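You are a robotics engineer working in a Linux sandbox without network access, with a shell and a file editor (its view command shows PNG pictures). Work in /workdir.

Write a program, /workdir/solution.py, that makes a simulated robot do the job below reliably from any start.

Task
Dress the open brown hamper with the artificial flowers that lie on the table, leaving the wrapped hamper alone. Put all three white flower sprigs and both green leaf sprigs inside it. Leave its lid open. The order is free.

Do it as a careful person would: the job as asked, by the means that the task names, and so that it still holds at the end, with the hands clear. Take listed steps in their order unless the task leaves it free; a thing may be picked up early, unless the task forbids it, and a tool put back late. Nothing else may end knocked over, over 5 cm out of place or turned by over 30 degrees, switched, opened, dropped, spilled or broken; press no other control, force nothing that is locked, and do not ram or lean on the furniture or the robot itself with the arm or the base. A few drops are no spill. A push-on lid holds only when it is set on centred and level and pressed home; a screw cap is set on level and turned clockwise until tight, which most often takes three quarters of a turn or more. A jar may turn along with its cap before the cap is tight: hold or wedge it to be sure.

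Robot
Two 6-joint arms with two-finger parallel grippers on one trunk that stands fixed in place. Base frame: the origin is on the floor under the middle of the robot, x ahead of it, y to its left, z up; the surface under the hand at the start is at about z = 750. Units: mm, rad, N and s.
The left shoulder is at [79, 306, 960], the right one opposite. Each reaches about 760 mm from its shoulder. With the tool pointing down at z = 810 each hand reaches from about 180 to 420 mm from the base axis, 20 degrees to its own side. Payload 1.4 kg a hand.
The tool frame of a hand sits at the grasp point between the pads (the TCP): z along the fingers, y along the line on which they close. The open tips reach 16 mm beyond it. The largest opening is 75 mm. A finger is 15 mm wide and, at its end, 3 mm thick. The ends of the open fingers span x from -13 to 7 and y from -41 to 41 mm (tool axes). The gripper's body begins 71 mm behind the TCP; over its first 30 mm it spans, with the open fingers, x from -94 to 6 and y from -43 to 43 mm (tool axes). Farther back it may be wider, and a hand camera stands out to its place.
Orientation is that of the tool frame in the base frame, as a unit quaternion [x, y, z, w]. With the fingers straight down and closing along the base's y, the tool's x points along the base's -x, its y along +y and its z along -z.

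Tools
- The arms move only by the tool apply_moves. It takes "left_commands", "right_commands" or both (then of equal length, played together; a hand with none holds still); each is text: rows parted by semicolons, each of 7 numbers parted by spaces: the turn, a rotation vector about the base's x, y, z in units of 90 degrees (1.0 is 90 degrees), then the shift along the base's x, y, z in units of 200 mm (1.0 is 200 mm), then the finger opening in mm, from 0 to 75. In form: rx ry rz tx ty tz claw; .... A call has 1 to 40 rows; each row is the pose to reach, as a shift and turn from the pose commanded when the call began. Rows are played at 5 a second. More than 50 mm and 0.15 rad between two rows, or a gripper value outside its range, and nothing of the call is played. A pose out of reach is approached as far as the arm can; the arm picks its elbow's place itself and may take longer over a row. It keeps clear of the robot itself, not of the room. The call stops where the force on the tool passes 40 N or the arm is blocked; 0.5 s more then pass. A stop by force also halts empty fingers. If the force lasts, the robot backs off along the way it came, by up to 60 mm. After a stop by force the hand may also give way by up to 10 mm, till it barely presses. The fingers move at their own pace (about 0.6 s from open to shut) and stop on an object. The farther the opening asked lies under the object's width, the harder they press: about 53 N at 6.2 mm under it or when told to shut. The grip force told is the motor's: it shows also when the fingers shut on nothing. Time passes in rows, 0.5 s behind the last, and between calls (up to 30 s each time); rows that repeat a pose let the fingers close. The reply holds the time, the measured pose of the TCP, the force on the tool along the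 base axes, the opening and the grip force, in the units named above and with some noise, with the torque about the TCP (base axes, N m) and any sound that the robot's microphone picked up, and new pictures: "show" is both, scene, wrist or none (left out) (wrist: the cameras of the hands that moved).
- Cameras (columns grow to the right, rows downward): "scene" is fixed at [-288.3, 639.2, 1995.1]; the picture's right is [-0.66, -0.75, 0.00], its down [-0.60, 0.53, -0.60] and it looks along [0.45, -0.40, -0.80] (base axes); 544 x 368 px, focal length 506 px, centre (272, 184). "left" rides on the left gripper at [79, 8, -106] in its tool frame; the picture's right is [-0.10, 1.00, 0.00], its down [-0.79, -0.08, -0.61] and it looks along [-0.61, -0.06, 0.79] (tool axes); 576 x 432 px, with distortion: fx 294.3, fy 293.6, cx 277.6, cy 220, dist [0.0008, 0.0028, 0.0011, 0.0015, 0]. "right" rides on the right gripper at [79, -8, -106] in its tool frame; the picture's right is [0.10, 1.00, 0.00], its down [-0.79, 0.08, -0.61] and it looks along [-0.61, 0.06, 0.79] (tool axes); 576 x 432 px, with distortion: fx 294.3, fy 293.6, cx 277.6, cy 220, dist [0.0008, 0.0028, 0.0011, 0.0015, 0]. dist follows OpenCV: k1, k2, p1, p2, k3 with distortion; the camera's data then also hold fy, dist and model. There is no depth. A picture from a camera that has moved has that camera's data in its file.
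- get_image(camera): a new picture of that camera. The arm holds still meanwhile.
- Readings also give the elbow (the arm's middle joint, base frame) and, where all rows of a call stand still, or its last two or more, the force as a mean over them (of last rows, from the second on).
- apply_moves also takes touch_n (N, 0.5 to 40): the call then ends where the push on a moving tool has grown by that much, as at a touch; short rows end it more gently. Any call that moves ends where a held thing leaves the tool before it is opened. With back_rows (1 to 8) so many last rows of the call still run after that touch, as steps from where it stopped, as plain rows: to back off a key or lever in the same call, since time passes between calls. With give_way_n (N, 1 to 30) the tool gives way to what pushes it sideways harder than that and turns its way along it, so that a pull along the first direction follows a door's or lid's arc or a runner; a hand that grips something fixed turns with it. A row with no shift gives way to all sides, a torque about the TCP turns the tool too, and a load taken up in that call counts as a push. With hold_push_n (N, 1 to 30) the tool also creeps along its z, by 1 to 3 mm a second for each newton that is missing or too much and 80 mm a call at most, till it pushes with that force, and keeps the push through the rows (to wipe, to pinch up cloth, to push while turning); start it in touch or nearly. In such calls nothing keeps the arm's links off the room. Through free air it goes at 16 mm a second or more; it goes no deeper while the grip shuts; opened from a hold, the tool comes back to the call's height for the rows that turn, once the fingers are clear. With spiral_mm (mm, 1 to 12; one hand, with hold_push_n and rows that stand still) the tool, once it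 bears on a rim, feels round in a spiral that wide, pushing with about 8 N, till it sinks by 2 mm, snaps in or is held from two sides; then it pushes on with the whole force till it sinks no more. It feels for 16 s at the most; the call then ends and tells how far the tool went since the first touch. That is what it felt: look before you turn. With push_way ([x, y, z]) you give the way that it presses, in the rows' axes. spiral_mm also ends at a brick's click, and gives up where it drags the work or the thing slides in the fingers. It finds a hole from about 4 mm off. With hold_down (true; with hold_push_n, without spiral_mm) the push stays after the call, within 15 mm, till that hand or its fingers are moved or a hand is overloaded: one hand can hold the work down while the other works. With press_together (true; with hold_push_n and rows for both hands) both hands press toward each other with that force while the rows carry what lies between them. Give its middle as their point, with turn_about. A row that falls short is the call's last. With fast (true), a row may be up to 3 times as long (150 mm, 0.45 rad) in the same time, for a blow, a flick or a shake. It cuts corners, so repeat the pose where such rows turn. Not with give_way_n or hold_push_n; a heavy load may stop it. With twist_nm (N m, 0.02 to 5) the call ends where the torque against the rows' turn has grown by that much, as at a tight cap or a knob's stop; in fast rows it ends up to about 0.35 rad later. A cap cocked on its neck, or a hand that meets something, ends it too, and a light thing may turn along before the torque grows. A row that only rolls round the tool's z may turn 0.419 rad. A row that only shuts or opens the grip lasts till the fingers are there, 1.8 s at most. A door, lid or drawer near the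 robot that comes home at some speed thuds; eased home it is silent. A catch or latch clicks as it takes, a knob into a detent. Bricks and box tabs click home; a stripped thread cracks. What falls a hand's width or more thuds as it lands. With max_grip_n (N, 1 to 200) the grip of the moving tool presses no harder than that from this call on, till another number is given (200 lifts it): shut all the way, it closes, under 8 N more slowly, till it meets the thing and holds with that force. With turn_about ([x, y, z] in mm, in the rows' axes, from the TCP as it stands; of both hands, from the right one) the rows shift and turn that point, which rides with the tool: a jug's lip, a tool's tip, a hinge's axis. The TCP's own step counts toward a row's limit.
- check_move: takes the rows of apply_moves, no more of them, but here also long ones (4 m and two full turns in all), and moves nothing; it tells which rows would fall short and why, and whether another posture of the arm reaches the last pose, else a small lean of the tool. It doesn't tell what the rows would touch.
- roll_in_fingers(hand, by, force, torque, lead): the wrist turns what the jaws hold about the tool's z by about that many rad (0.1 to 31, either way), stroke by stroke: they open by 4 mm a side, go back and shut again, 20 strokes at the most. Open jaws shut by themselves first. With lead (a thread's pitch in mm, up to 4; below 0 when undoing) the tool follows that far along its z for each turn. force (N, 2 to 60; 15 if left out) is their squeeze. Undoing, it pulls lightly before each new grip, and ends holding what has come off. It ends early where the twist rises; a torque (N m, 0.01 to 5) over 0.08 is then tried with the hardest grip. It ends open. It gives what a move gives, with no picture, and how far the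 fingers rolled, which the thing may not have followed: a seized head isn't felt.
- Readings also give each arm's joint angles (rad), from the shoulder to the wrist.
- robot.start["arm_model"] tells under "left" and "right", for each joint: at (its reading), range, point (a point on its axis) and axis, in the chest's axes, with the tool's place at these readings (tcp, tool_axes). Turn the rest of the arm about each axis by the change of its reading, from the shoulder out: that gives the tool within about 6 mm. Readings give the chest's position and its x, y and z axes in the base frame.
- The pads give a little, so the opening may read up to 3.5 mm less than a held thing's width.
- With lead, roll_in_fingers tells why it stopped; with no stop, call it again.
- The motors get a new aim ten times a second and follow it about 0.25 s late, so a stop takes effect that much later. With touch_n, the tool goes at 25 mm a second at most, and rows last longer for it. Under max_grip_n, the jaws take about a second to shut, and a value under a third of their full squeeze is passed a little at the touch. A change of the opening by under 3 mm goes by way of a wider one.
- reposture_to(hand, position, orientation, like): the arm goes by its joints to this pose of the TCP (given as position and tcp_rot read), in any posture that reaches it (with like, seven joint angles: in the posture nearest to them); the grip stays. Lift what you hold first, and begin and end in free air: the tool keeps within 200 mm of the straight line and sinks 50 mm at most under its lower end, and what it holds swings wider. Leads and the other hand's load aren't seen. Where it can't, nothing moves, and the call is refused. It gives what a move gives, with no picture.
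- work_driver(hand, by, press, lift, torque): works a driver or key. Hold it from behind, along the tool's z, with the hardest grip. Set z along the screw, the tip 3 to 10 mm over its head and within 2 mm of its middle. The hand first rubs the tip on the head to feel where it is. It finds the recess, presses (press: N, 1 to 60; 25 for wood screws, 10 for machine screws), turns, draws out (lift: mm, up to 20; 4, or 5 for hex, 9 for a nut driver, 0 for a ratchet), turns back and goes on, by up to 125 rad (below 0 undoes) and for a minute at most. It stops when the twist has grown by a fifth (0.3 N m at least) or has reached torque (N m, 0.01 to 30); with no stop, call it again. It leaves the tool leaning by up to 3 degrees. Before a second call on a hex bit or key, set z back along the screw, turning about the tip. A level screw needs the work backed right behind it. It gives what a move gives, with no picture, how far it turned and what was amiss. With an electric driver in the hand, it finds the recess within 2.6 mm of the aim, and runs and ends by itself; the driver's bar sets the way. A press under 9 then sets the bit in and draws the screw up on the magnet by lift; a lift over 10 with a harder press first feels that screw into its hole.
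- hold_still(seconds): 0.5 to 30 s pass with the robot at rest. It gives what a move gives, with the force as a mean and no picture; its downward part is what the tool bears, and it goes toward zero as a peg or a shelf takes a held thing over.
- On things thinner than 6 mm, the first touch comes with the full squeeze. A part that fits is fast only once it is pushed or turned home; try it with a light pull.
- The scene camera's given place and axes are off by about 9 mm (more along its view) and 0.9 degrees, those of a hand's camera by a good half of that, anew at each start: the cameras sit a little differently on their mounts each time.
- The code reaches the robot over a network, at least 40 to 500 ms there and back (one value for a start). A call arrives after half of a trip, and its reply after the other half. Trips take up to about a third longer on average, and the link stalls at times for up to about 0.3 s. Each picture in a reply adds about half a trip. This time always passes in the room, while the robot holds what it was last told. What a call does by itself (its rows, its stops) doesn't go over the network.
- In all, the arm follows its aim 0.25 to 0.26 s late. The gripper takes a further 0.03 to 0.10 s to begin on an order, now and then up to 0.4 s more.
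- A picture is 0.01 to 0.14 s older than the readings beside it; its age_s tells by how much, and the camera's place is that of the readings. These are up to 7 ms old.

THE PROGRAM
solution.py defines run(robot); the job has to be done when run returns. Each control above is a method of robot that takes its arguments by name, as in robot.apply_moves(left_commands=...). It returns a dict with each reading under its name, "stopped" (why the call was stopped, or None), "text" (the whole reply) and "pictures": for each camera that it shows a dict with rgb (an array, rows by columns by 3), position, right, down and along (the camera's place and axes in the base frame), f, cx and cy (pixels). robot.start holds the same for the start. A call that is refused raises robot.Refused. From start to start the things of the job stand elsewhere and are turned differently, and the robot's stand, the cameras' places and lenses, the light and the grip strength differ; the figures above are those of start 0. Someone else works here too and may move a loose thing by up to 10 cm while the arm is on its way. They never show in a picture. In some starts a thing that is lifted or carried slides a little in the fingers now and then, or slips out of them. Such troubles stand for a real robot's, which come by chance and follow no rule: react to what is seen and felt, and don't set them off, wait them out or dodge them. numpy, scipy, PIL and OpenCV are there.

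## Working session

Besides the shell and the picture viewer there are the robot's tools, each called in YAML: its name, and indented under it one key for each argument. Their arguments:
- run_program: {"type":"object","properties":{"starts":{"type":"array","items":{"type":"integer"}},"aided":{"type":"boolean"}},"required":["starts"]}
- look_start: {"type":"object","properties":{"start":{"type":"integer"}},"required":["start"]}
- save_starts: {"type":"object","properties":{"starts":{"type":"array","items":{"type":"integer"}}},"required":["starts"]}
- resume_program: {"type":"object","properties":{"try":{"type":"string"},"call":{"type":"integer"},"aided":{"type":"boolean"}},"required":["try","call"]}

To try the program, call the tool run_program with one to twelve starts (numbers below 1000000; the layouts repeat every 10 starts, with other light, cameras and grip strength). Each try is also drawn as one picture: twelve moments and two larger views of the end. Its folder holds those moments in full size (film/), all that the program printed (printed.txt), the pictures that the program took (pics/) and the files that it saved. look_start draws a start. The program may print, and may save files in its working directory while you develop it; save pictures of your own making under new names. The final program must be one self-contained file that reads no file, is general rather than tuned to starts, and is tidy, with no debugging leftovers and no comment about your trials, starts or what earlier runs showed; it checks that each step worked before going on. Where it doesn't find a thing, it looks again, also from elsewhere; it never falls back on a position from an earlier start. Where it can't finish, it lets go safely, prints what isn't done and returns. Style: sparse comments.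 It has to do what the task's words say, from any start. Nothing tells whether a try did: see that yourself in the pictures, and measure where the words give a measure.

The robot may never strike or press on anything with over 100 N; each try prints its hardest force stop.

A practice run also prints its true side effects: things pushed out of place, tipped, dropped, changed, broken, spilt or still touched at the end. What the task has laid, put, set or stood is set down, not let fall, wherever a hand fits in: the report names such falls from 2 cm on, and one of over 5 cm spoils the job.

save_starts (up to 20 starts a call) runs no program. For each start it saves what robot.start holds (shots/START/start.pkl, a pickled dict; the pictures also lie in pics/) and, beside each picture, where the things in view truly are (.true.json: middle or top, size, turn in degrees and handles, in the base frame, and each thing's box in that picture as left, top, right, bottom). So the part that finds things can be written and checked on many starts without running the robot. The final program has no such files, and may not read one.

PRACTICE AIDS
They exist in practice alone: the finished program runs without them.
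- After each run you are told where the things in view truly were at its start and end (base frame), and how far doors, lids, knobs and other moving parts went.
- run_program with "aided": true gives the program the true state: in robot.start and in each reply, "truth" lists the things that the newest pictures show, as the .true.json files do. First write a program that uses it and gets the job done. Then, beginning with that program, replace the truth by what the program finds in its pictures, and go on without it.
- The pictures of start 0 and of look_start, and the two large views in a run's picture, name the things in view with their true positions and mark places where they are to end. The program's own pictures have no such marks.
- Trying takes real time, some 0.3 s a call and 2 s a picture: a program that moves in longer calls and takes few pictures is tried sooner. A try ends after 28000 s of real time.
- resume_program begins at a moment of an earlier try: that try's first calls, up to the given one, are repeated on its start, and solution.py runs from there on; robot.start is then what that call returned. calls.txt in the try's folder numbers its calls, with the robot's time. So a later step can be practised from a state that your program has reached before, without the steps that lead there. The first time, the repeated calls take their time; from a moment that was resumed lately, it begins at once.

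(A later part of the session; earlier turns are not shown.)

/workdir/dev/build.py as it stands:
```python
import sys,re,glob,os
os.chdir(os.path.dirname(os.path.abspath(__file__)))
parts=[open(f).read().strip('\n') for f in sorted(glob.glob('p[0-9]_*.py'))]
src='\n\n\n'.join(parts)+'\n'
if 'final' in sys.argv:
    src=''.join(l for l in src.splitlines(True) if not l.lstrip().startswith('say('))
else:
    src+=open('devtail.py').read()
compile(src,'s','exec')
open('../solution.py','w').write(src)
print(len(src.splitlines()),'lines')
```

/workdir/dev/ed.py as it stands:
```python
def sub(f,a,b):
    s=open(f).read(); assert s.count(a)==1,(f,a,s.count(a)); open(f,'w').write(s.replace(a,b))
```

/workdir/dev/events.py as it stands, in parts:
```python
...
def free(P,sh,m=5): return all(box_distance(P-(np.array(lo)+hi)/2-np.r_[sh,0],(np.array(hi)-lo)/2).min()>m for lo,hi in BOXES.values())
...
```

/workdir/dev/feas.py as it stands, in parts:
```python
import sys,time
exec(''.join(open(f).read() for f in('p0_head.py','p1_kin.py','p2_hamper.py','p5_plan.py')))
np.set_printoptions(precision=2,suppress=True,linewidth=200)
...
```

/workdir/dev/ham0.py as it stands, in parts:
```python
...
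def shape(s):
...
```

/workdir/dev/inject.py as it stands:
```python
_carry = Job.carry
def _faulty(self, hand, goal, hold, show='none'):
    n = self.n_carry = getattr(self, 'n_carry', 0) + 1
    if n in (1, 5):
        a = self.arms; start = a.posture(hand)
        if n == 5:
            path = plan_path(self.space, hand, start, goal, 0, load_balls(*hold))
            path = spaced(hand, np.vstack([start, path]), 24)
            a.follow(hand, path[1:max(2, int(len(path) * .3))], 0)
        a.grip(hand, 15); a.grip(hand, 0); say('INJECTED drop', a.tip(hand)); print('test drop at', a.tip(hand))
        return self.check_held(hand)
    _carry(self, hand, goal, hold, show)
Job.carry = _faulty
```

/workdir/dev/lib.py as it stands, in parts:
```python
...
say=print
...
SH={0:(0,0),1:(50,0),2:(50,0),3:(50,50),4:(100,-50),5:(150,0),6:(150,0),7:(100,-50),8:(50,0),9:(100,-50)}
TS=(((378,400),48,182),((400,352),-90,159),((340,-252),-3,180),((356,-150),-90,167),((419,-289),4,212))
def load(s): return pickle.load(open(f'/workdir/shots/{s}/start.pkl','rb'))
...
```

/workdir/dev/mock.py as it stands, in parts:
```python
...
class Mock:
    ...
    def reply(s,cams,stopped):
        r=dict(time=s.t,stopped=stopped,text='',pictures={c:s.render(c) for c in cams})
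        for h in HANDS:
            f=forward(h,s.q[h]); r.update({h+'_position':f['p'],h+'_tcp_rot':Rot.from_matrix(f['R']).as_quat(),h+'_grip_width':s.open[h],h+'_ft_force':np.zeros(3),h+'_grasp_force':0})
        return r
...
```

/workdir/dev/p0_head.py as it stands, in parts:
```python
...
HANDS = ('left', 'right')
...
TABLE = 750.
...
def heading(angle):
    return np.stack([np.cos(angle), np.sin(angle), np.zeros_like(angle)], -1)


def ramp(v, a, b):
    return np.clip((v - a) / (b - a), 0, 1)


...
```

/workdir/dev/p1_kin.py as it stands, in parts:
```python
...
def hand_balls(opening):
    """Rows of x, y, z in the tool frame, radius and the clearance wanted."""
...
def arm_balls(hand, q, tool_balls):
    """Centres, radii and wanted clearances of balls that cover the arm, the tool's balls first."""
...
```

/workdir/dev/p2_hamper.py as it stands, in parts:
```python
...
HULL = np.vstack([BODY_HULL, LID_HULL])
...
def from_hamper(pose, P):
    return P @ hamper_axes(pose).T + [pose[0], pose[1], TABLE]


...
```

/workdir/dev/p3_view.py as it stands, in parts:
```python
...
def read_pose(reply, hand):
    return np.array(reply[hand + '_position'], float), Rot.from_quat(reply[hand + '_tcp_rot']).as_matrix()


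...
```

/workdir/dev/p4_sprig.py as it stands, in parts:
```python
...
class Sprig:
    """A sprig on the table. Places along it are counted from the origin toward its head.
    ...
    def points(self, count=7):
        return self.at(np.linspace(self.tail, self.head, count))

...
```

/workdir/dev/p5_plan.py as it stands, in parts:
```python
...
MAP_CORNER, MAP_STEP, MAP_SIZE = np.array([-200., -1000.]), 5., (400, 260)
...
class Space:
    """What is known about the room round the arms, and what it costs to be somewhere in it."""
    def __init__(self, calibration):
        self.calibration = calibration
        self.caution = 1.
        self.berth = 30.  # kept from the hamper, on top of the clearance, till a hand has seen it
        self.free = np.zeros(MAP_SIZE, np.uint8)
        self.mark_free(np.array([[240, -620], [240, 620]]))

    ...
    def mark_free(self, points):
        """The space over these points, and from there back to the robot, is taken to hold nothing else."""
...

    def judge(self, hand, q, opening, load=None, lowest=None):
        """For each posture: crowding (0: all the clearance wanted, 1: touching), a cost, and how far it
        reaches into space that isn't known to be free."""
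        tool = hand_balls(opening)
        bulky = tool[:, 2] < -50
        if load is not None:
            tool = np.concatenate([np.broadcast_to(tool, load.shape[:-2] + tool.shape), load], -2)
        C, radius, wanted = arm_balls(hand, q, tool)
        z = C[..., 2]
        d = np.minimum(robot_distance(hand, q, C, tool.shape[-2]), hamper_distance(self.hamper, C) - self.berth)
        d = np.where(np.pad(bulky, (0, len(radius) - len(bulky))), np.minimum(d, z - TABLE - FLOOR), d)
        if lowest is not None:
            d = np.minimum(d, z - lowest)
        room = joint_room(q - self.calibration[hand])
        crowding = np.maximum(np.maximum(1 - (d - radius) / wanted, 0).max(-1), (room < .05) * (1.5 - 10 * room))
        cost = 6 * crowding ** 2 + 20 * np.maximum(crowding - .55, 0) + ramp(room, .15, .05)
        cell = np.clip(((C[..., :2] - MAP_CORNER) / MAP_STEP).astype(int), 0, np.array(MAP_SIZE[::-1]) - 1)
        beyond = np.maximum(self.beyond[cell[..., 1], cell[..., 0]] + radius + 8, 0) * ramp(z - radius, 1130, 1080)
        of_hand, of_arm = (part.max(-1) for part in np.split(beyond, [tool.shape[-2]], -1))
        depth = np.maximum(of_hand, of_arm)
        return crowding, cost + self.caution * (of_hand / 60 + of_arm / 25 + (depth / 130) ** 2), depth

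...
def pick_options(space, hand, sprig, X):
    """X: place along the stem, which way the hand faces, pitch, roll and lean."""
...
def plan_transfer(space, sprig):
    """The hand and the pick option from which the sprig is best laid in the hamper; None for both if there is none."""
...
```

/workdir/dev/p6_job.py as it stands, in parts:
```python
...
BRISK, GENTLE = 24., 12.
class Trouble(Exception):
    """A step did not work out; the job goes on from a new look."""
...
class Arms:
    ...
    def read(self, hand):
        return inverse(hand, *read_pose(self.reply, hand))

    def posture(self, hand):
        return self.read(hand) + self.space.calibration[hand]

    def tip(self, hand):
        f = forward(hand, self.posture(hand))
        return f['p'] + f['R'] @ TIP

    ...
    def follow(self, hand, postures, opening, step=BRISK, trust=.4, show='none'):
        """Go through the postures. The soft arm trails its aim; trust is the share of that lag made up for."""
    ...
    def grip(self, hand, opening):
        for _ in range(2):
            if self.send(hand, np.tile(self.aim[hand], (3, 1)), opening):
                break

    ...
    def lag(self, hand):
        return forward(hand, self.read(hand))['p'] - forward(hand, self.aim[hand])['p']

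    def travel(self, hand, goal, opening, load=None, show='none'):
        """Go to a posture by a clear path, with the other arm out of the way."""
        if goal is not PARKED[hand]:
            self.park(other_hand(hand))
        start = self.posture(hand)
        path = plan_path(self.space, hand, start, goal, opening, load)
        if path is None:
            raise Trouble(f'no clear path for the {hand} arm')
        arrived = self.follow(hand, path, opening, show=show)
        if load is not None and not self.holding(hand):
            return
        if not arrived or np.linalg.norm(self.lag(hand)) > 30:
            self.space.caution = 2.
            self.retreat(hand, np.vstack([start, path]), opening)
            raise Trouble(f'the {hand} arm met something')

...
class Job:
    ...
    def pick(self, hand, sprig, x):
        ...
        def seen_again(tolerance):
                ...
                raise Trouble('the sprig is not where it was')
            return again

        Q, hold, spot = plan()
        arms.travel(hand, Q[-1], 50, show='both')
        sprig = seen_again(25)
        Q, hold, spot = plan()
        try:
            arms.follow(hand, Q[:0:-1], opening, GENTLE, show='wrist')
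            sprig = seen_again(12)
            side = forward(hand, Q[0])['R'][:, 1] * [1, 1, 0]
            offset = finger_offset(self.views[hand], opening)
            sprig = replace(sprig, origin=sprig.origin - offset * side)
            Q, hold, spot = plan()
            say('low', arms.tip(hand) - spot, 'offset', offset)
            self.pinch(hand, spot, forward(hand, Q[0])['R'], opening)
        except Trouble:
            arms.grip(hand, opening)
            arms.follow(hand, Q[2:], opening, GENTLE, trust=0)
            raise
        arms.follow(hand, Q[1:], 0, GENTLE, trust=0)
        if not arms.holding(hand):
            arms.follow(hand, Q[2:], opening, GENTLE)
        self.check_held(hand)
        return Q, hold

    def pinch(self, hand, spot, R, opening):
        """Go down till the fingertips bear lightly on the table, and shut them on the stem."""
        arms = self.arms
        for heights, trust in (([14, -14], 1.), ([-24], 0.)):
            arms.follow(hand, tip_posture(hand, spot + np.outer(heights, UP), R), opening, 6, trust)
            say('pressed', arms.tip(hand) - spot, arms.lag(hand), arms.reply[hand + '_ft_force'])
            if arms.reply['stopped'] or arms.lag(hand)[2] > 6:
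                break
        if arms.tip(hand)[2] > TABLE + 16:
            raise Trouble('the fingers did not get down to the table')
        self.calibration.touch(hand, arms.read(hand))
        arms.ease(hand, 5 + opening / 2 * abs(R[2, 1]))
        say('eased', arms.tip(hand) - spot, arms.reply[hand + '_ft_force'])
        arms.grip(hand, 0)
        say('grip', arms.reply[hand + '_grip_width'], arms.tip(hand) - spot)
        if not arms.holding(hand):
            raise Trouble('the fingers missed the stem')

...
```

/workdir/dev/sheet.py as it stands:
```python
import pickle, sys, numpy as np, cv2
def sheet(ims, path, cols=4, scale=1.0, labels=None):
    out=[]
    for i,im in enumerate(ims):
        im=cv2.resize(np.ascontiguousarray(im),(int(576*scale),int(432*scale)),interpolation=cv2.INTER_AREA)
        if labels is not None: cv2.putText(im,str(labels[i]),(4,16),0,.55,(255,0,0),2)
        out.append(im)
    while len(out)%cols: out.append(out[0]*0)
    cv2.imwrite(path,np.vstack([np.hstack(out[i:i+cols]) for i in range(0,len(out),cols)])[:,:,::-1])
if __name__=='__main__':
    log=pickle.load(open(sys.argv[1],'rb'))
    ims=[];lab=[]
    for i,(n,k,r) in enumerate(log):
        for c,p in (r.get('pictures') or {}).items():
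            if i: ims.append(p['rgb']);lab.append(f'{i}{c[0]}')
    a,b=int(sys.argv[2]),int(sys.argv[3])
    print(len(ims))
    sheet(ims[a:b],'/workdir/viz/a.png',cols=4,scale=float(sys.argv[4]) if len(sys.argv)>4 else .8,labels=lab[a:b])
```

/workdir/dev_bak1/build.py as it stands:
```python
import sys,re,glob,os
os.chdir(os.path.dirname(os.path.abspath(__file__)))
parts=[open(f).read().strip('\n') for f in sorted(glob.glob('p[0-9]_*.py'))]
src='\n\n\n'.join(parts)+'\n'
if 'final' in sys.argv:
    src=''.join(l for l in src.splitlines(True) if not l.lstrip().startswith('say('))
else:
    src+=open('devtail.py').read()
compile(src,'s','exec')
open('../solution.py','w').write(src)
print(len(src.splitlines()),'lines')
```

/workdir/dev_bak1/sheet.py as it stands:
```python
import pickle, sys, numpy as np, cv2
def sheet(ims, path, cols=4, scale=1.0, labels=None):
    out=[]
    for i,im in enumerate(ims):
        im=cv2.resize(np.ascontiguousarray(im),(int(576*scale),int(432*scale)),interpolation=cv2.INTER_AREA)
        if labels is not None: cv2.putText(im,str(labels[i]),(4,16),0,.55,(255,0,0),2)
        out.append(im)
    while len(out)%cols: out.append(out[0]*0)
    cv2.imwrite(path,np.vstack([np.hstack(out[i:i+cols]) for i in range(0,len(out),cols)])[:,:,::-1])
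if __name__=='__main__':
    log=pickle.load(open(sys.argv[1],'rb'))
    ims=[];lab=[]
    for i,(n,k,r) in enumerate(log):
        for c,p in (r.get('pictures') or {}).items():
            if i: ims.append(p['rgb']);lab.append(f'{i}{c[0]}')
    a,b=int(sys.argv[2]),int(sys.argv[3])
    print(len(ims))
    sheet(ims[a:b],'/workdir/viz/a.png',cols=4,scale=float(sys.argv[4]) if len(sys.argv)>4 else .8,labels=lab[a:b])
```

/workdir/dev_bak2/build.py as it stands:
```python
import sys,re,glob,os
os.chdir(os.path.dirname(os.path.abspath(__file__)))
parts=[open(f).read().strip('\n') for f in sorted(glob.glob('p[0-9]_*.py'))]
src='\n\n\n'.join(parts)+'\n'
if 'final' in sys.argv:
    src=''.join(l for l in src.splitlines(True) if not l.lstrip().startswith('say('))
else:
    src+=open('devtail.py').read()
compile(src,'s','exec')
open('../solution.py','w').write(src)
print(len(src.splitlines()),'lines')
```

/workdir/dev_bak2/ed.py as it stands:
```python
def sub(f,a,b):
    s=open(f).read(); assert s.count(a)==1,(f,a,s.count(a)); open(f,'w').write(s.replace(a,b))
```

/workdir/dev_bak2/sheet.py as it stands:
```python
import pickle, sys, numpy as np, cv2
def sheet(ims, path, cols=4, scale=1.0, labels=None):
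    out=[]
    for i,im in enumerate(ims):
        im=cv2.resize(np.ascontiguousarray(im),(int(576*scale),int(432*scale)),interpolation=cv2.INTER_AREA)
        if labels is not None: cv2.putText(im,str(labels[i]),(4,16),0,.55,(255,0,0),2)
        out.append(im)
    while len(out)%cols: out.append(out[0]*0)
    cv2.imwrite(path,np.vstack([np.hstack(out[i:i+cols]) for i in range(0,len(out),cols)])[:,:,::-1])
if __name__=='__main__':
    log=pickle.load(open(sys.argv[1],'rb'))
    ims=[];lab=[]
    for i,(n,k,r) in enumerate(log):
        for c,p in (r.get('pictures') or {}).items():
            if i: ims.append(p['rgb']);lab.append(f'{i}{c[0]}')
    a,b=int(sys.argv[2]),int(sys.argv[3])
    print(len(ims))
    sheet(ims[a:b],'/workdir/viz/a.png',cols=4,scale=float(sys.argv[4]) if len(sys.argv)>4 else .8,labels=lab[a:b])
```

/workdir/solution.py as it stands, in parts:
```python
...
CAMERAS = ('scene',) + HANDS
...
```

View /workdir/runs/015_start89/pics/139_right.png

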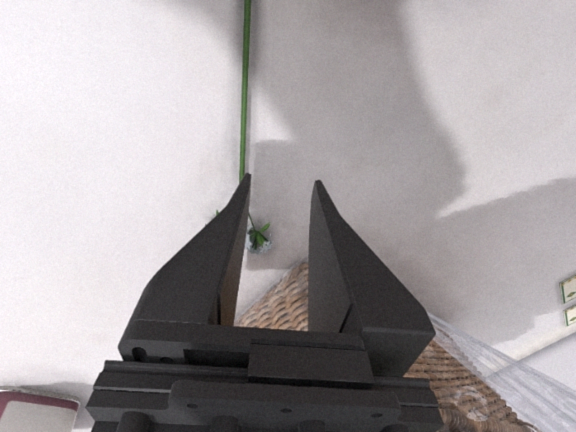

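View /workdir/runs/015_start89/film/07_356s.png

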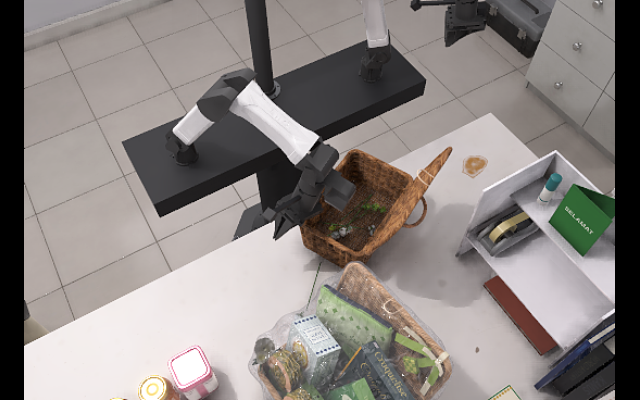

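```bash
cd /workdir/dev; cat devtail.py; cat lib.py; cat picks.py; sed -n 1,200p mock.py; cat events.py
```

```text
import pickle, time, traceback
np.set_printoptions(precision=1, suppress=True, linewidth=250)
Sprig.__repr__ = lambda s: f"<{s.at((s.tail+s.head)/2)[:2].round()} a{np.degrees(s.angle)%360:.0f} L{s.head-s.tail:.0f} st{s.neck-s.tail:.0f} r{s.room}{' W' if s.whole else ''}>"
REC = None
def say(*a):
    print(f"[{len(REC.log)-1} t{REC.t:.0f}]", *a, file=open('say.txt', 'a'))
class Rec:
    def __init__(s, robot):
        s.r = robot; s.log = [('start', {}, robot.start)]; s.start = robot.start; s.Refused = robot.Refused; s.t = 0
    def __getattr__(s, n):
        f = getattr(s.r, n)
        def g(**k):
            out = f(**k); s.log.append((n, k, out)); s.t = out.get('time', s.t)
            if out.get('stopped'): say('STOP', out['stopped'][:200]); print(len(s.log)-1, out['stopped'][:130])
            if 'sound' in out.get('text', '').lower() and 'thud' in out['text']: say('SOUND thud')
            return out
        return g
_run = run
def run(robot):
    global REC
    REC = Rec(robot)
    try:
        _run(REC)
    finally:
        pickle.dump(REC.log, open('log.pkl', 'wb'))
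import pickle,json,time,sys
import glob
exec('\n\n'.join(open(f).read() for f in sorted(glob.glob('/workdir/dev/p[0-9]_*.py'))))
from sheet import sheet
say=print
np.set_printoptions(precision=1,suppress=True,linewidth=200)
HP={0:(304,102,-169),1:(398,138,-153),2:(400,134,-177),3:(453,121,93),4:(422,-1,-27),5:(467,49,-145),6:(453,45,-166),7:(445,81,-122),8:(391,136,-161),9:(423,13,-154)}
SH={0:(0,0),1:(50,0),2:(50,0),3:(50,50),4:(100,-50),5:(150,0),6:(150,0),7:(100,-50),8:(50,0),9:(100,-50)}
TS=(((378,400),48,182),((400,352),-90,159),((340,-252),-3,180),((356,-150),-90,167),((419,-289),4,212))
def load(s): return pickle.load(open(f'/workdir/shots/{s}/start.pkl','rb'))
def herr(p,s):
    h=HP[s%10];return np.array([p[0]-h[0],p[1]-h[1],(np.degrees(p[2])-h[2]+180)%360-180])
def serr(sp,s):
    m=sp.at((sp.tail+sp.head)/2)[:2];i=int(np.argmin([np.linalg.norm(m-np.add(t[0],SH[s%10])) for t in TS]));c,y,L=TS[i]
    return f"#{i} d{m-np.add(c,SH[s%10])} a{(np.degrees(sp.angle)-y+90+180)%360-180:.0f} L{sp.head-sp.tail:.0f}/{L} stem{sp.neck-sp.tail:.0f} g{sp.grips[0]-sp.tail:.0f}..{sp.grips[-1]-sp.tail:.0f} r{sp.room} {'WHOLE' if sp.whole else ''}"
def draw(v,cam,pose=None,sprigs=(),hid=False):
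    im=v.image.clip(0,255).astype(np.uint8).copy()
    if hid: im[cv2.Canny(v.hidden.astype(np.uint8)*255,1,2)>0]=(255,0,0)
    if pose is not None:
        for _,uv,_ in hamper_outlines(v,cam,pose): cv2.polylines(im,[uv.astype(np.int32)],True,(0,255,255),1)
    for s in sprigs:
        off=heading(s.angle+np.pi/2)*7
        for t,c in((s.tail,(255,0,0)),(s.neck,(255,160,0)),(s.head,(0,0,255) if s.whole else (255,0,255))):
            a,b=v.project(cam,np.array([s.at(t)-off,s.at(t)+off])+UP*4)[0].astype(int);cv2.line(im,tuple(a),tuple(b),c,2)
        for u in v.project(cam,s.at(s.grips)+UP*4+off)[0].astype(int): cv2.circle(im,tuple(u),1,(0,200,255),-1)
    return im
from lib import *
for d in sys.argv[1:]:
    s=int(d.split('start')[1]); L=pickle.load(open(d+'/log.pkl','rb')); out=[]; was={h:False for h in HANDS}; w={h:[] for h in HANDS}
    for i,(n,k,r) in enumerate(L):
        for h in HANDS:
            t=k.get(h+'_commands')
            if not t: continue
            shut=float(t.split()[-1])==0
            if shut: w[h].append(r[h+'_grip_width'])
            if shut and not was[h]:
                p,R=read_pose(r,h); tip=(p+R@TIP)[:2]; best=[]
                for j,(c,y,Ln) in enumerate(TS):
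                    a=np.radians(y-90); dd=np.r_[tip-np.add(c,SH[s%10]),0]; best.append((abs(dd@heading(a+np.pi/2))+max(abs(dd@heading(a))-Ln/2,0),j,dd@heading(a),dd@heading(a+np.pi/2),np.degrees(np.arctan2(R[1,1],R[0,1])-a)%180-90))
                b=min(best); out.append('#%d al%.0f ac%.0f t%.0f'%b[1:])
            if was[h] and not shut: out[-1]+=' w%.1f-%.1f'%(min(w[h]),max(w[h])); w[h]=[]
            was[h]=shut
    print(d[-11:],' | '.join(out))
"""A crude stand-in for the robot, to try the program's logic on other layouts."""
import pickle,sys,time,copy,traceback,glob,io,contextlib
exec('\n\n'.join(open(f).read() for f in sorted(glob.glob('/workdir/dev/p[0-9]_*.py'))))
np.set_printoptions(precision=1,suppress=True,linewidth=250)
Sprig.__repr__ = lambda s: f"<{s.at((s.tail+s.head)/2)[:2].round()} a{np.degrees(s.angle)%360:.0f} L{s.head-s.tail:.0f} st{s.neck-s.tail:.0f} r{s.room}{' W' if s.whole else ''}>"
from sheet import sheet
HP={0:(304,102,-169),1:(398,138,-153),2:(400,134,-177),3:(453,121,93),4:(422,-1,-27),5:(467,49,-145),6:(453,45,-166),7:(445,81,-122),8:(391,136,-161),9:(423,13,-154)}
SH={0:(0,0),1:(50,0),2:(50,0),3:(50,50),4:(100,-50),5:(150,0),6:(150,0),7:(100,-50),8:(50,0),9:(100,-50)}
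TS=(((378,400),48,182,127,1),((400,352),-90,159,120,1),((340,-252),-3,180,135,1),((356,-150),-90,167,128,0),((419,-289),4,212,160,0))
BOXES=dict(organiser=((525,270,750),(720,440,1050)),wrapped=((520,-330,750),(720,-80,930)),tin=((455,-510,750),(535,-430,860)),jar=((460,-590,750),(530,-520,855)))
class Refused(Exception): pass
class Mock:
    Refused=Refused
    def __init__(s,layout,seed,hamper=None,events=()):
        s.rng=np.random.default_rng(seed); s.tmpl=pickle.load(open(f'/workdir/shots/{layout}/start.pkl','rb'))
        s.sh=np.r_[SH[layout%10],0]; h=hamper or HP[layout%10]; s.hamper=np.array([h[0],h[1],np.radians(h[2])],float)
        s.sprigs=[]
        for c,y,L,st,w in TS:
            a=np.radians(y-90); s.sprigs.append(dict(tail=np.r_[c,TABLE+3]+s.sh-heading(a)*L/2,way=heading(a),L=L,st=st,white=w,state='table'))
        s.dq={h:np.radians(s.rng.normal(size=6)*[.5,.5,.5,1.2,1.2,1.2]) for h in HANDS}
        s.cmd={h:read_pose(s.tmpl,h) for h in HANDS}; s.q={h:inverse(h,*s.cmd[h]) for h in HANDS}
        s.open={h:75. for h in HANDS}; s.held={h:None for h in HANDS}; s.t=0; s.n=0; s.pics=[]; s.worst={}; s.events=list(events); s.falls=[]
        s.V={n:View(s.tmpl,n) for n in('scene',)+HANDS}; s.serr=s.rng.normal(size=6)*([.008]*3+[5]*3)
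        s.slack=np.radians([.25,.45,.5,.5,.6,.6]); s.start=s.reply(('scene',)+HANDS,None)
    def true(s,h): return s.q[h]+s.dq[h]
    def render(s,name):
        v=s.V[name]; cam=nudged(v.given,s.serr) if name=='scene' else v.hand_camera(s.true(name))
        im=np.full((v.size[1],v.size[0],3),110,np.uint8)
        def poly(P,col):
            P=np.asarray(P,float); d=(P-cam[0])@cam[1][:,2]; f,b=P[d>25],P[d<=25]
            if not len(f): return
            if len(b):
                t=((d[d>25]-25)[:,None]/(d[d>25][:,None]-d[d<=25][None]))[...,None]; f=np.vstack([f,(f[:,None]+t*(b[None]-f[:,None])).reshape(-1,3)])
            l=(f-cam[0])@cam[1]; uv=l[:,:2]/l[:,2:]*v.focal+v.centre
            cv2.fillConvexPoly(im,cv2.convexHull((uv*4).astype(np.int32)),col,cv2.LINE_AA,2)
        def box(lo,hi): return np.array([[x,y,z] for x in(lo[0],hi[0]) for y in(lo[1],hi[1]) for z in(lo[2],hi[2])])+s.sh
        def ball(c,r,col):
            l=(c-cam[0])@cam[1]
            if l[2]>40: cv2.circle(im,tuple(((l[:2]/l[2]*v.focal+v.centre)*4).astype(int).tolist()),int(4*r*v.focal[0]/l[2]),col,-1,cv2.LINE_AA,2)
        def sprig(p):
            side=unit(np.cross(p['way'],UP)); up=np.cross(side,p['way'])
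            def rod(a,b,r): poly([e+r*(np.cos(k)*side+np.sin(k)*up) for e in(a,b) for k in np.arange(6)*1.047],(62,92,48))
            n=p['tail']+p['way']*p['st']; rod(p['tail'],n,2.3)
            for y in((-11,11) if p['white'] else (0,)):
                c=p['tail']+p['way']*(p['L']-11)+side*y+up*5; rod(n,c,.7); ball(c,11,(62,100,40))
                if p['white']: ball(c+up*3,7,(200,205,210))
        poly(box((190,-900,750),(950,640,750)),(195,195,195))
        for p in s.sprigs:
            if p['state']=='table': sprig(p)
        poly(box(*BOXES['wrapped']),(160,135,118)); poly(box(*BOXES['tin']),(200,110,150)); poly(box(*BOXES['organiser']),(185,185,190))
        for part in (BODY_HULL,LID_HULL): poly(from_hamper(s.hamper,part),(140,88,50))
        for p in s.sprigs:
            if p['state']=='in':
                e=to_hamper(s.hamper,cam[0]); m=to_hamper(s.hamper,p['tail']+p['way']*p['L']/2); c=m+(e-m)*(RIM-m[2])/(e[2]-m[2])
                if e[2]<RIM or (abs(c[0])<85 and abs(c[1])<130): sprig(p)
            elif p['state']!='table': sprig(p)
        for h in HANDS:
            if h==name:
                f=forward(h,s.true(h)); w=s.open[h]/2
                fi=np.array([[6,w,16],[-4,w,16],[6,w+3,16],[6,w,-71],[6,w+23,-60],[6,w+23,-71],[-94,w,-62]])
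                for part in(fi,fi*[1,-1,1],np.array([[x,y,z] for x in(6,-94) for y in(-50,50) for z in(-66,-85)])): poly(f['p']+part@f['R'].T,(55,55,56))
            else:
                for c,r,_ in zip(*arm_balls(h,s.true(h),hand_balls(s.open[h]))): ball(c,r,(60,60,60))
        im=(cv2.GaussianBlur(im,(0,0),.6)+s.rng.normal(size=im.shape)*2).clip(0,255).astype(np.uint8)
        g=v.given if name=='scene' else v.hand_camera(s.q[name])
        pic=dict(s.tmpl['pictures'][name]); pic.update(rgb=im,position=g[0],right=g[1][:,0],down=g[1][:,1],along=g[1][:,2]); s.pics.append((f'{s.n}{name[0]}',im))
        return pic
    def reply(s,cams,stopped):
        r=dict(time=s.t,stopped=stopped,text='',pictures={c:s.render(c) for c in cams})
        for h in HANDS:
            f=forward(h,s.q[h]); r.update({h+'_position':f['p'],h+'_tcp_rot':Rot.from_matrix(f['R']).as_quat(),h+'_grip_width':s.open[h],h+'_ft_force':np.zeros(3),h+'_grasp_force':0})
        return r
    def drop(s,h):
        p=s.held[h][0]; s.held[h]=None; m=p['tail']+p['way']*p['L']/2; l=to_hamper(s.hamper,m)
        inside=abs(l[0])<85 and abs(l[1])<130; z=TABLE+3+FLOOR*inside; s.falls.append(round(m[2]-z))
        p['way']=unit(p['way']*[1,1,0]); m[2]=z; p['tail']=m-p['way']*p['L']/2; p['state']='in' if inside else 'table'
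    def apply_moves(s,left_commands=None,right_commands=None,show='none',touch_n=None,**k):
        s.n+=1; stopped=None
        rows={h:np.array([[float(v) for v in r.split()] for r in t.split(';')]) for h,t in zip(HANDS,(left_commands,right_commands)) if t}
        for h,R in rows.items():
            Z=np.vstack([np.zeros(7),R]); assert len(R)<=40 and (R[:,6]>=0).all() and (R[:,6]<=75).all()
            r=Rot.from_rotvec(Z[:,:3]*np.pi/2)
            if np.linalg.norm(np.diff(Z[:,3:6],axis=0),axis=1).max()*200>50 or (r[1:]*r[:-1].inv()).magnitude().max()>.15: raise Refused('row too long')
        c0=dict(s.cmd)
        for i in range(len(next(iter(rows.values())))):
            for h,R in rows.items():
                row=R[i]; old=s.cmd[h]; s.cmd[h]=c0[h][0]+row[3:6]*200,Rot.from_rotvec(row[:3]*np.pi/2).as_matrix()@c0[h][1]
                s.t+=max(.2,np.linalg.norm(s.cmd[h][0]-old[0])/25 if touch_n else 0)/len(rows)
                aim=inverse(h,*s.cmd[h]); s.worst['joint']=min(s.worst.get('joint',9),round(float(min((aim-Q_LO).min(),(Q_HI-aim).min(),aim[2]-FORE_BEND))*100))
                s.q[h]=np.clip(np.clip(s.q[h],aim-s.slack,aim+s.slack),Q_LO,Q_HI)
                f=forward(h,s.true(h)); tip=f['p']+f['R']@TIP; l=to_hamper(s.hamper,tip); floor=TABLE+FLOOR*(abs(l[0])<85 and abs(l[1])<130)
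                if tip[2]<floor:
                    s.q[h]=inverse(h,f['p']+UP*(floor-tip[2]),f['R'])-s.dq[h]; f=forward(h,s.true(h)); tip=f['p']+f['R']@TIP
                if s.held[h]:
                    p,t,w=s.held[h]; p['tail']=f['p']+f['R']@t; p['way']=f['R']@w
                    if row[6]>4: s.drop(h)
                if not s.held[h]:
                    new=np.clip(row[6],s.open[h]-25,s.open[h]+25)
                    if new<3<s.open[h]:
                        for p in s.sprigs:
                            a=dot(tip-p['tail'],p['way']); d=(p['tail']+p['way']*a-tip)@f['R']
                            if 0<a<p['st'] and abs(d[0])<12 and abs(d[1])<s.wide/2-1 and -12<d[2]<1:
                                p['tail']=p['tail']-f['R'][:,1]*d[1]; p['state']='held'; s.held[h]=(p,(p['tail']-f['p'])@f['R'],p['way']@f['R']); new=2.7; break
                    if new>=s.open[h]: s.wide=new
                    elif row[6]>3: s.wide=row[6]
                    s.open[h]=new
                C,r,_=arm_balls(h,s.true(h),hand_balls(s.open[h]))
                if s.held[h]:
                    p=s.held[h][0]; C=np.vstack([C,p['tail']+p['way']*np.linspace(0,p['L']-12,12)[:,None]]); r=np.r_[r,[2]*11,12]
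                def note(k,d):
                    i=int(np.argmin(d))%len(C); d=d.min()
                    if d<s.worst.get(k,(999,))[0]: s.worst[k]=(round(float(d)),s.n)+((h[0]+str(i),'/'.join(f.name for f in traceback.extract_stack()[:-2] if f.name in('look','pick','hover','place','park','put_back','travel')),str(C[i].round().astype(int))) if d<12-10*(k=='hamper') else ())
                note('self',(robot_distance(h,s.true(h),C[:38],25)-r[:38])); note('hamper',(hamper_distance(s.hamper,C)-r))
                for k,(lo,hi) in BOXES.items():
                    lo,hi=np.array(lo)+s.sh,np.array(hi)+s.sh; note(k,(box_distance(C-(lo+hi)/2,(hi-lo)/2)-r))
                C2,r2,_=arm_balls(other_hand(h),s.true(other_hand(h)),hand_balls(s.open[other_hand(h)])); note('arms',(np.linalg.norm(C[:,None]-C2,axis=-1)-r[:,None]-r2).min())
                for e in list(s.events):
                    res=e(s,h,tip)
                    if res: s.events.remove(e)
                    if isinstance(res,str): stopped=res
            if stopped: break
        s.t+=.9
        if stopped: say('STOP',stopped)
        return s.reply(dict(none=(),wrist=tuple(rows),scene=('scene',),both=('scene',)+tuple(rows))[show],stopped)
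def move_sprig(k,d,turn=0):
    def e(s,h,tip):
        p=s.sprigs[k]
        if p['state']=='table' and np.linalg.norm(tip-p['tail']-p['way']*p['L']/2)<d[2]:
            m=p['tail']+p['way']*p['L']/2+np.r_[d[:2],0]; p['way']=Rot.from_rotvec(UP*turn).apply(p['way']); p['tail']=m-p['way']*p['L']/2; say('EVENT moved sprig',k); return True
    return e
def move_hamper(d,k=0,when='held'):
    def e(s,h,tip):
        if sum(p['state']=='in' for p in s.sprigs)==k and (s.held[h] and tip[2]>TABLE+70 if when=='held' else s.n>=when):
            for hh in HANDS:
                C,r,_=arm_balls(hh,s.true(hh),hand_balls(s.open[hh]))
                if min((hamper_distance(s.hamper+x,C)-r).min() for x in(0,d))<30: return
            for p in s.sprigs:
                if p['state']=='in': p['tail']=p['tail']+np.r_[d[:2],0]
            s.hamper=s.hamper+d; say('EVENT moved hamper'); return True
    return e
def slip(k,z):
    def e(s,h,tip):
        if s.held[h] and sum(p['state']=='in' for p in s.sprigs)==k and tip[2]>TABLE+z:
            s.drop(h); s.open[h]=0; return 'held thing left'
    return e
M=None
def say(*a): print(f"[{M.n} t{M.t:.0f}]",*a)
def trial(layout,seed,hamper=None,events=(),quiet=False):
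    global M,RNG
    RNG=np.random.default_rng(seed)
    M=Mock(layout,seed,hamper,events); t=time.time(); out=io.StringIO()
    with contextlib.redirect_stdout(out if quiet else sys.stdout):
        try: run(M)
        except Exception: traceback.print_exc()
    extra=[l for l in out.getvalue().splitlines() if not l.startswith('[')]
    print('RESULT',layout,seed,hamper,[p['state'] for p in M.sprigs].count('in'),'t%.0f calls %d pics %d cpu %.0f'%(M.t,M.n,len(M.pics),time.time()-t),M.worst,'falls',M.falls,extra,flush=True)
    return M
if __name__=='__main__':
    for a in sys.argv[1:]: trial(int(a),int(a),quiet=len(sys.argv)>2)
    sheet([p for _,p in M.pics[:36]],'/workdir/viz/a.png',cols=6,scale=.5,labels=[l for l,_ in M.pics])
import sys
from mock import *
rng=np.random.default_rng(int(sys.argv[1])); only=[int(a) for a in sys.argv[3:]]
def lines(sh): return [np.r_[c,TABLE+3]+np.r_[sh,0]+np.linspace(-L/2,L/2,15)[:,None]*heading(np.radians(y-90)) for c,y,L,_,_ in TS]
def free(P,sh,m=5): return all(box_distance(P-(np.array(lo)+hi)/2-np.r_[sh,0],(np.array(hi)-lo)/2).min()>m for lo,hi in BOXES.values())
for n in range(int(sys.argv[2])):
    lay=int(rng.integers(10)); sh=SH[lay]; h=HP[lay]; pose=np.array([h[0],h[1],np.radians(h[2])]); kind=n%3
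    while True:
        d=rng.uniform(40,100)*heading(rng.uniform(0,7)); turn=rng.uniform(-.35,.35); Ls=lines(sh)
        if kind==0:
            k=int(rng.integers(5)); P=Ls.pop(k); m=P.mean(0); P=m+d+Rot.from_rotvec(UP*turn).apply(P-m)
            if hamper_distance(pose,P).min()>25 and not in_hamper(pose,P).any() and free(P,sh,15) and P[:,0].min()>200+sh[0] and np.linalg.norm(P[:,None]-np.vstack(Ls),axis=-1).min()>20:
                tr=rng.choice([60,110,200,300]); ev=move_sprig(k,(d[0],d[1],tr),turn); txt=f'sprig {k} {d[:2].round()} {turn:.2f} {tr}'; break
        elif kind==1:
            dd=np.r_[d[:2],turn]; P=np.vstack(Ls); q=pose+dd
            if hamper_distance(q,P).min()>20 and not in_hamper(q,P).any() and free(from_hamper(q,HULL),sh) and from_hamper(q,BODY_HULL)[:,0].min()>175+sh[0]:
                k=int(rng.choice([0,0,1,3])); when=['held',1,4][rng.integers(3)]; ev=move_hamper(dd,k,when); txt=f'hamper {dd[:2].round()} {turn:.2f} {k} {when}'; break
        else:
            k,z=int(rng.integers(5)),int(rng.choice([20,60,120,200,250])); ev=slip(k,z); txt=f'slip {k} {z}'; break
    seed=int(rng.integers(1000))
    if only and n not in only: continue
    print(n,txt,end=' '); M=trial(lay,seed,events=[ev],quiet=not only)
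if only: P=[p for p in M.pics if p[0][-1]!="s"][-24:]; sheet([p for _,p in P],"/workdir/viz/a.png",cols=6,scale=.55,labels=[l for l,_ in P])
```

```bash
cd /workdir/dev; export OMP_NUM_THREADS=1; cat > lags.py <<'EOF'
from lib import *
import glob
out=[]
for d in sorted(glob.glob('/workdir/runs/0*_start*')):
    try: L=pickle.load(open(d+'/log.pkl','rb')); S=open(d+'/say.txt').read().splitlines()
    except Exception: continue
    lows={int(l[1:].split()[0]) for l in S if '] low ' in l}
    cmd={h:read_pose(L[0][2],h)[0] for h in HANDS}; lag=[]
    for i,(n,k,r) in enumerate(L):
        for h in HANDS:
            t=k.get(h+'_commands')
            if not t: continue
            cmd[h]=cmd[h]+200*np.array([float(v) for v in t.split(';')[-1].split()])[3:6]
            p=read_pose(r,h)[0]
            if r['stopped'] or 'out of reach' in r['text']: cmd[h]=p
            if i in lows: lag.append(np.linalg.norm(p-cmd[h]))
    print(d[-14:],np.array(lag))
EOF
python3 lags.py; cat > caut.py <<'EOF'
from lib import *
Sprig.__repr__ = lambda s: ''
cal=dict(hamper=np.array([415.8,7.7,np.radians(204.9)]),left=np.zeros(6),right=np.zeros(6))
a=np.radians(314); mid=np.array([533,-198,750.])
sp=Sprig(mid,a,-93,44,93,True,np.arange(-80,30.),22,None)
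for c in (1,2,3,4,9,27):
    s=Space(cal); s.berth=0; s.caution=c
    s.mark_free(from_hamper(s.hamper,HULL))
    for cc,y,L in TS: s.mark_free(np.r_[cc,750]+np.r_[SH[9],0]+np.linspace(-L/2,L/2,7)[:,None]*heading(np.radians(y-90)))
    s.mark_free(sp.points())
    print(c,end=' '); plan_transfer(s,sp)
EOF
python3 caut.py
```

```text
ns/006_start21 [6.  3.7 6.4 5.5 4.9]
ns/006_start23 [6.9 2.8 2.8 4.4 7.2]
ns/006_start25 [6.7 4.  5.9 8.3 4.5]
ns/006_start27 []
ns/007_start32 [5.  6.4 5.8 6.3 2.2]
ns/007_start34 [4.9 5.1 5.5 7.4 3.7]
ns/007_start36 [7.8 6.8 6.8 6.7 8.1]
ns/007_start37 [5.9 3.7 3.5 3.3 9.8 5.8]
ns/007_start38 [5.7 5.2 6.7 5.  5.5]
ns/007_start39 [6.1 6.6 7.2 6.7 5. ]
ns/008_start27 [ 7.8  3.1 10.2  6.5 11.3]
ns/008_start40 [5.4 4.5 6.1 5.4 5.1]
ns/008_start43 [6.8 2.5 7.4 8.4 6.2]
ns/008_start45 [6.8 7.7 7.  9.1 7.1]
s/012_start105 [4.9 8.7 9.  8.8 6. ]
s/012_start106 [8.6 7.6 8.5 8.9 7.5]
s/012_start118 [5.1 6.8 5.9 5.7 3.4]
s/012_start123 [ 6.6 11.7  5.5  4.2  3. ]
ns/012_start13 [6.9 6.  3.9 3.  3.6]
s/012_start140 [4.5 2.8 2.7 4.  3. ]
ns/013_start52 [5.  7.4 6.7 7.  4.9 6.3 4.8]
ns/013_start54 [4.7 7.5 3.7 4.5 8.2]
ns/013_start59 [6.3 6.1 7.  8.4 4.1]
ns/014_start52 [6.8 7.7 5.3 3.2 5.2]
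ns/014_start61 [4.6 5.9 4.1 6.1 3.9]
ns/014_start64 [6.2 7.  6.8 7.2 2.7]
ns/014_start67 [6.4 7.1 2.4 7.4 5.5]
ns/014_start70 [4.4 4.  5.  5.5 6.1]
ns/014_start78 [4.5 6.4 3.5 6.  3.2]
ns/015_start81 [3.6 4.1 3.1 7.  4.1 5.1 7.2]
ns/015_start86 [7.7 7.6 8.3 6.2 8.6 7.8]
ns/015_start89 [ 6.   7.   6.4  6.6  5.9  6.8 31.7 25.6 26.  26.1 25.4 24.1 26.4 27.9 30.2 26.3]
1 transfer right  [73.7  0.3 -5.  10.3  1.4] cost 3.1 False 0
2 transfer right  [79.2  0.4 -2.6 11.9  3.1] cost 5.2 False 1
3 transfer right  [95.4  0.7  6.5 15.8  3.6] cost 6.2 False 1
4 transfer right  [99.6  0.  12.3 19.4  1. ] cost 6.9 False 1
9 transfer right  [91.8  0.9 10.2 23.2  0.2] cost 9.5 False 2
27 transfer right  [97.6  0.3 13.3 21.9  0. ] cost 15.7 False 4
```

```bash
cd /workdir/dev; export OMP_NUM_THREADS=1; cp -r /workdir/dev /workdir/dev_bak3; python3 - <<'EOF'
from ed import sub
sub('p5_plan.py', """        self.caution = 1.
        self.berth""", """        self.caution, self.posts = 1., []
        self.berth""")
sub('p5_plan.py', """    def judge(self, hand, q, opening, load=None, lowest=None):
        \"\"\"For each posture: crowding (0: all the clearance wanted, 1: touching), a cost, and how far it
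        reaches into space that isn't known to be free.\"\"\"
""", """    def intrusion(self, C, radius):
        \"\"\"How far each ball reaches into space that isn't known to be free.\"\"\"
        cell = np.clip(((C[..., :2] - MAP_CORNER) / MAP_STEP).astype(int), 0, np.array(MAP_SIZE[::-1]) - 1)
        depth = self.beyond[cell[..., 1], cell[..., 0]] + radius + 8
        return np.maximum(depth, 0) * ramp(C[..., 2] - radius, 1130, 1080)

    def note_bump(self, hand, q, opening):
        \"\"\"What an arm has met is taken to stand, like posts, where the arm reaches farthest into the unknown.\"\"\"
        tool = hand_balls(opening)
        C, radius, _ = arm_balls(hand, q, tool[tool[:, 2] < -30])
        depth = self.intrusion(C, radius)
        self.posts += list(C[depth > .7 * depth.max()])
        self.caution = 2.
        say('bump', depth.max(), C[depth > .7 * depth.max()].round())

    def judge(self, hand, q, opening, load=None, lowest=None):
        \"\"\"For each posture: crowding (0: all the clearance wanted, 1: touching), a cost, and the intrusion.\"\"\"
""")
sub('p5_plan.py', """        if lowest is not None:
            d = np.minimum(d, z - lowest)
""", """        if lowest is not None:
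            d = np.minimum(d, z - lowest)
        for top in self.posts:
            d = np.minimum(d, np.linalg.norm(np.maximum(C - top, [-np.inf, -np.inf, 0]), axis=-1))
""")
sub('p5_plan.py', """        cell = np.clip(((C[..., :2] - MAP_CORNER) / MAP_STEP).astype(int), 0, np.array(MAP_SIZE[::-1]) - 1)
        beyond = np.maximum(self.beyond[cell[..., 1], cell[..., 0]] + radius + 8, 0) * ramp(z - radius, 1130, 1080)
        of_hand, of_arm = (part.max(-1) for part in np.split(beyond, [tool.shape[-2]], -1))
""", """        of_hand, of_arm = (part.max(-1) for part in np.split(self.intrusion(C, radius), [tool.shape[-2]], -1))
""")
sub('p6_job.py', """            self.space.caution = 2.
""", """            self.space.note_bump(hand, self.posture(hand), opening)
""")
sub('p6_job.py', """            arms.follow(hand, Q[:0:-1], opening, GENTLE, show='wrist')
            sprig = seen_again(12)
""", """            arms.follow(hand, Q[:0:-1], opening, GENTLE, show='wrist')
            if arms.reply['stopped'] or np.linalg.norm(arms.lag(hand)) > 18:
                self.space.note_bump(hand, arms.posture(hand), opening)
                raise Trouble('the hand met something on its way down')
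            sprig = seen_again(12)
""")
sub('p6_job.py', """        if arms.tip(hand)[2] > TABLE + 16:
            raise""", """        if arms.tip(hand)[2] > TABLE + 16:
            self.space.note_bump(hand, arms.posture(hand), opening)
            raise""")
sub('p6_job.py', """        except Trouble:
            arms.grip(hand, opening)
""", """        except Trouble:
            self.awkward.append(sprig.origin)
            arms.grip(hand, opening)
""")
EOF
cat >> caut.py <<'EOF'
print('bumps')
s.caution=1
for k in range(5):
    hand,x=plan_transfer(s,sp)
    if hand is None: break
    Q=pick_options(s,hand,sp,x[None])['Q'][0]
    s.note_bump(hand,(Q[1]+Q[2])/2,30)
EOF
sed -i 's/for c in (1,2,3,4,9,27)/for c in (1,)/' caut.py; python3 caut.py
```

```text
1 transfer right  [73.7  0.3 -5.  10.3  1.4] cost 3.1 False 0
bumps
transfer right  [75.8  0.7 -4.4 10.3  2.1] cost 3.2 False 0
bump 40.0 [[ 556. -199.  891.]
 [ 582. -225.  888.]
 [ 609. -252.  886.]
 [ 598. -261.  972.]]
transfer right  [56.9  0.6 -4.5 27.4  0.9] cost 9.5 False 2
bump 17.0 [[ 547. -283.  965.]
 [ 523. -284.  996.]]
transfer right  [16.5  0.7 -7.   4.3  0. ] cost 24.3 True 5
```

```bash
cd /workdir/dev; export OMP_NUM_THREADS=1; python3 build.py; cat inject.py >> ../solution.py; python3 mock.py 3 7 2>&1 | cut -c1-400; nproc
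```

```text
1450 lines
RESULT 3 3 None 5 t279 calls 83 pics 47 cpu 65 {'joint': 9, 'self': (42, 1), 'hamper': (10, 25), 'organiser': (38, 57), 'wrapped': (53, 74), 'tin': (43, 73), 'jar': (129, 73), 'arms': (157, 66)} falls [6, 12, 3, 4, 10] ['Done: the sprigs are in the hamper']
RESULT 7 7 None 5 t267 calls 83 pics 47 cpu 91 {'joint': 9, 'self': (34, 52), 'hamper': (9, 78), 'organiser': (17, 44), 'wrapped': (52, 74), 'tin': (43, 73), 'jar': (129, 73), 'arms': (299, 81)} falls [5, 8, 7, 5, 7] ['Done: the sprigs are in the hamper']
1
```

run_program:
  starts: [89]

```text
start 89: the program ran to its end; ended at 367 s after 102 calls; force stops 0; side effects: none; picture: runs/016_start89/film.png
truly, at the start (base frame, mm): white flower sprig middle [478.0, 350.0, 757.0], turned 48.0 degrees; brown hamper middle [423.0, 13.0, 812.0], turned -154.0 degrees; white flower sprig middle [500.0, 302.0, 755.0], turned -90.0 degrees; white flower sprig middle [440.0, -302.0, 757.0], turned -3.0 degrees; leaf sprig middle [456.0, -200.0, 755.0], turned -90.0 degrees; leaf sprig middle [519.0, -339.0, 756.0], turned 4.0 degrees; brown hamper lid middle [544.0, 71.0, 971.0], turned to 110.0 degrees (shut 0.0, open 110.0); tea tin lid middle [595.0, -520.0, 857.0], turned -90.0 degrees; tape dispenser middle [695.0, 275.0, 895.0], turned -90.0 degrees; lemon tart box middle [703.0, -304.0, 887.0], turned 5.0 degrees; tea tin middle [595.0, -520.0, 806.0], turned -90.0 degrees; large brocade gift tub middle [704.0, -358.0, 900.0], turned 7.0 degrees; prayer mat case middle [705.0, -211.0, 954.0], turned 21.0 degrees; sponge middle [620.0, 510.0, 766.0]; glue stick middle [700.0, 340.0, 1009.0], turned -90.0 degrees; lid middle [595.0, -605.0, 849.0], turned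 -90.0 degrees
truly, at the end (base frame, mm): white flower sprig middle [433.0, -1.0, 766.0], turned 6.0 degrees; brown hamper middle [423.0, 13.0, 812.0], turned -154.0 degrees; white flower sprig middle [399.0, -33.0, 770.0], turned -167.0 degrees; white flower sprig middle [451.0, 39.0, 764.0], turned -146.0 degrees; leaf sprig middle [419.0, -23.0, 762.0], turned 60.0 degrees; leaf sprig middle [437.0, 21.0, 763.0], turned -131.0 degrees; tea tin lid middle [595.0, -520.0, 857.0], turned -90.0 degrees
truly, parts that move: brown hamper lid turns from 0 (shut) to 110 (open) degrees: 110 at the start, 110 to 110 on the way, 110 at the end; packed hamper lid turns from 0 (shut) to 110 (open) degrees: 109.5 at the start, 109.5 to 109.5 on the way, 109.5 at the end; spray bottle trigger turns from 0 (shut) to 20 (open) degrees: -0 at the start, -0 to -0 on the way, -0 at the end
test drop at [ 420.1 -298.3  826.6]
Step given up: the sprig slipped out of the fingers
test drop at [414.4 313.1 945.9]
Step given up: the sprig slipped out of the fingers
Done: the sprigs are in the hamper
```

```bash
cd /workdir/dev; grep -E "^\[(8[3-9]) " ../runs/015_start89/say.txt | cut -c1-150; cat > inject2.py <<'EOF'
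_run2 = run
def run(robot):
    global SPRIG_COUNT
    SPRIG_COUNT = 1
    for c in CAMERAS:
        if c not in robot.start['pictures']: robot.start['pictures'].update(robot.get_image(camera=c)['pictures'])
    _run2(robot)
EOF
python3 build.py; cat inject2.py >> ../solution.py
```

```text
[83 t273] down [0.9 3.1 4.2] [0.8 3.  4.3] [0.9, 1.0, 3.2]
[86 t278] laid 139
[86 t278] look right gain 0.84 cost -16.2
[86 t278] path -0.00 -0.00 3.06
[87 t283] hamper [416.1   5.9 204.6] share 0.96 [array([ 0.6, -0.5,  0.1,  0.3, -3.3, -0.2]), array([-0.9,  0.9, -0.6,  3.5, -0.7, -2.6])]
[87 t283] found [<[ 533. -203.] a314 L182 st137 r22 W>]
[87 t283] transfer right <[ 533. -203.] a314 L182 st137 r22 W> [71.   0.9 -3.1 12.1  0.7] cost 2.7 False 0
[87 t283] path -0.00 -0.00 0.00
[89 t293] hamper [415.5   6.1 204.7] share 0.94 [array([ 0.6, -0.5,  0.1,  0.3, -3.3, -0.1]), array([-1. ,  0.9, -0.6,  3.6, -0.6, -2.6])]
[89 t293] match -4 0.08 [74. 66. 60. 54. 33. 14. 48. 53. 58. 64. 71.]
[89 t293] again (array([0. , 5.5, 0. ]), -1)
1450 lines
```

resume_program:
  try: "015_start89"
  call: 88

```text
start 89: the program ran to its end; ended at 771 s after 73 calls; force stops 1, the hardest at 40 N; side effects: none; picture: runs/017_start89/film.png
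truly, at the start (base frame, mm): white flower sprig middle [478.0, 350.0, 757.0], turned 48.0 degrees; brown hamper middle [423.0, 13.0, 812.0], turned -154.0 degrees; white flower sprig middle [500.0, 302.0, 755.0], turned -90.0 degrees; white flower sprig middle [440.0, -302.0, 757.0], turned -3.0 degrees; leaf sprig middle [456.0, -200.0, 755.0], turned -90.0 degrees; leaf sprig middle [519.0, -339.0, 756.0], turned 4.0 degrees; brown hamper lid middle [544.0, 71.0, 971.0], turned to 110.0 degrees (shut 0.0, open 110.0); tea tin lid middle [595.0, -520.0, 857.0], turned -90.0 degrees; tape dispenser middle [695.0, 275.0, 895.0], turned -90.0 degrees; lemon tart box middle [703.0, -304.0, 887.0], turned 5.0 degrees; tea tin middle [595.0, -520.0, 806.0], turned -90.0 degrees; large brocade gift tub middle [704.0, -358.0, 900.0], turned 7.0 degrees; prayer mat case middle [705.0, -211.0, 954.0], turned 21.0 degrees; sponge middle [620.0, 510.0, 766.0]; glue stick middle [700.0, 340.0, 1009.0], turned -90.0 degrees; lid middle [595.0, -605.0, 849.0], turned -90.0 degrees
truly, at the end (base frame, mm): white flower sprig middle [409.0, 20.0, 766.0], turned 30.0 degrees; brown hamper middle [423.0, 13.0, 812.0], turned -154.0 degrees; white flower sprig middle [427.0, -14.0, 767.0], turned -40.0 degrees; white flower sprig middle [543.0, -186.0, 756.0], turned -138.0 degrees; leaf sprig middle [393.0, 21.0, 764.0], turned 113.0 degrees; leaf sprig middle [420.0, 5.0, 763.0], turned -177.0 degrees; tea tin lid middle [595.0, -520.0, 857.0], turned -90.0 degrees
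truly, parts that move: brown hamper lid turns from 0 (shut) to 110 (open) degrees: 110 at the start, 110 to 110 on the way, 110 at the end; packed hamper lid turns from 0 (shut) to 110 (open) degrees: 109.5 at the start, 109.5 to 109.5 on the way, 109.5 at the end
Step given up: the right arm met something
Step given up: no room for the hand at the sprig
Step given up: no room for the hand at the sprig
Step given up: no clear path for the right arm
Step given up: no room for the hand at the sprig
34 stopped in row 1 (right hand): the force on the tool passed its limit at 40 N (the readings are from after the stop); the commande
Step given up: no clear path for the right arm
Step given up: no room for the hand at the sprig
Step given up: no room for the hand at the sprig
Step given up: no room for the hand at the sprig
Step given up: no room for the hand at the sprig
Step given up: no room for the hand at the sprig
Step given up: no room for the hand at the sprig
Not done: only 0 of the 1 sprigs are known to be in the hamper
```

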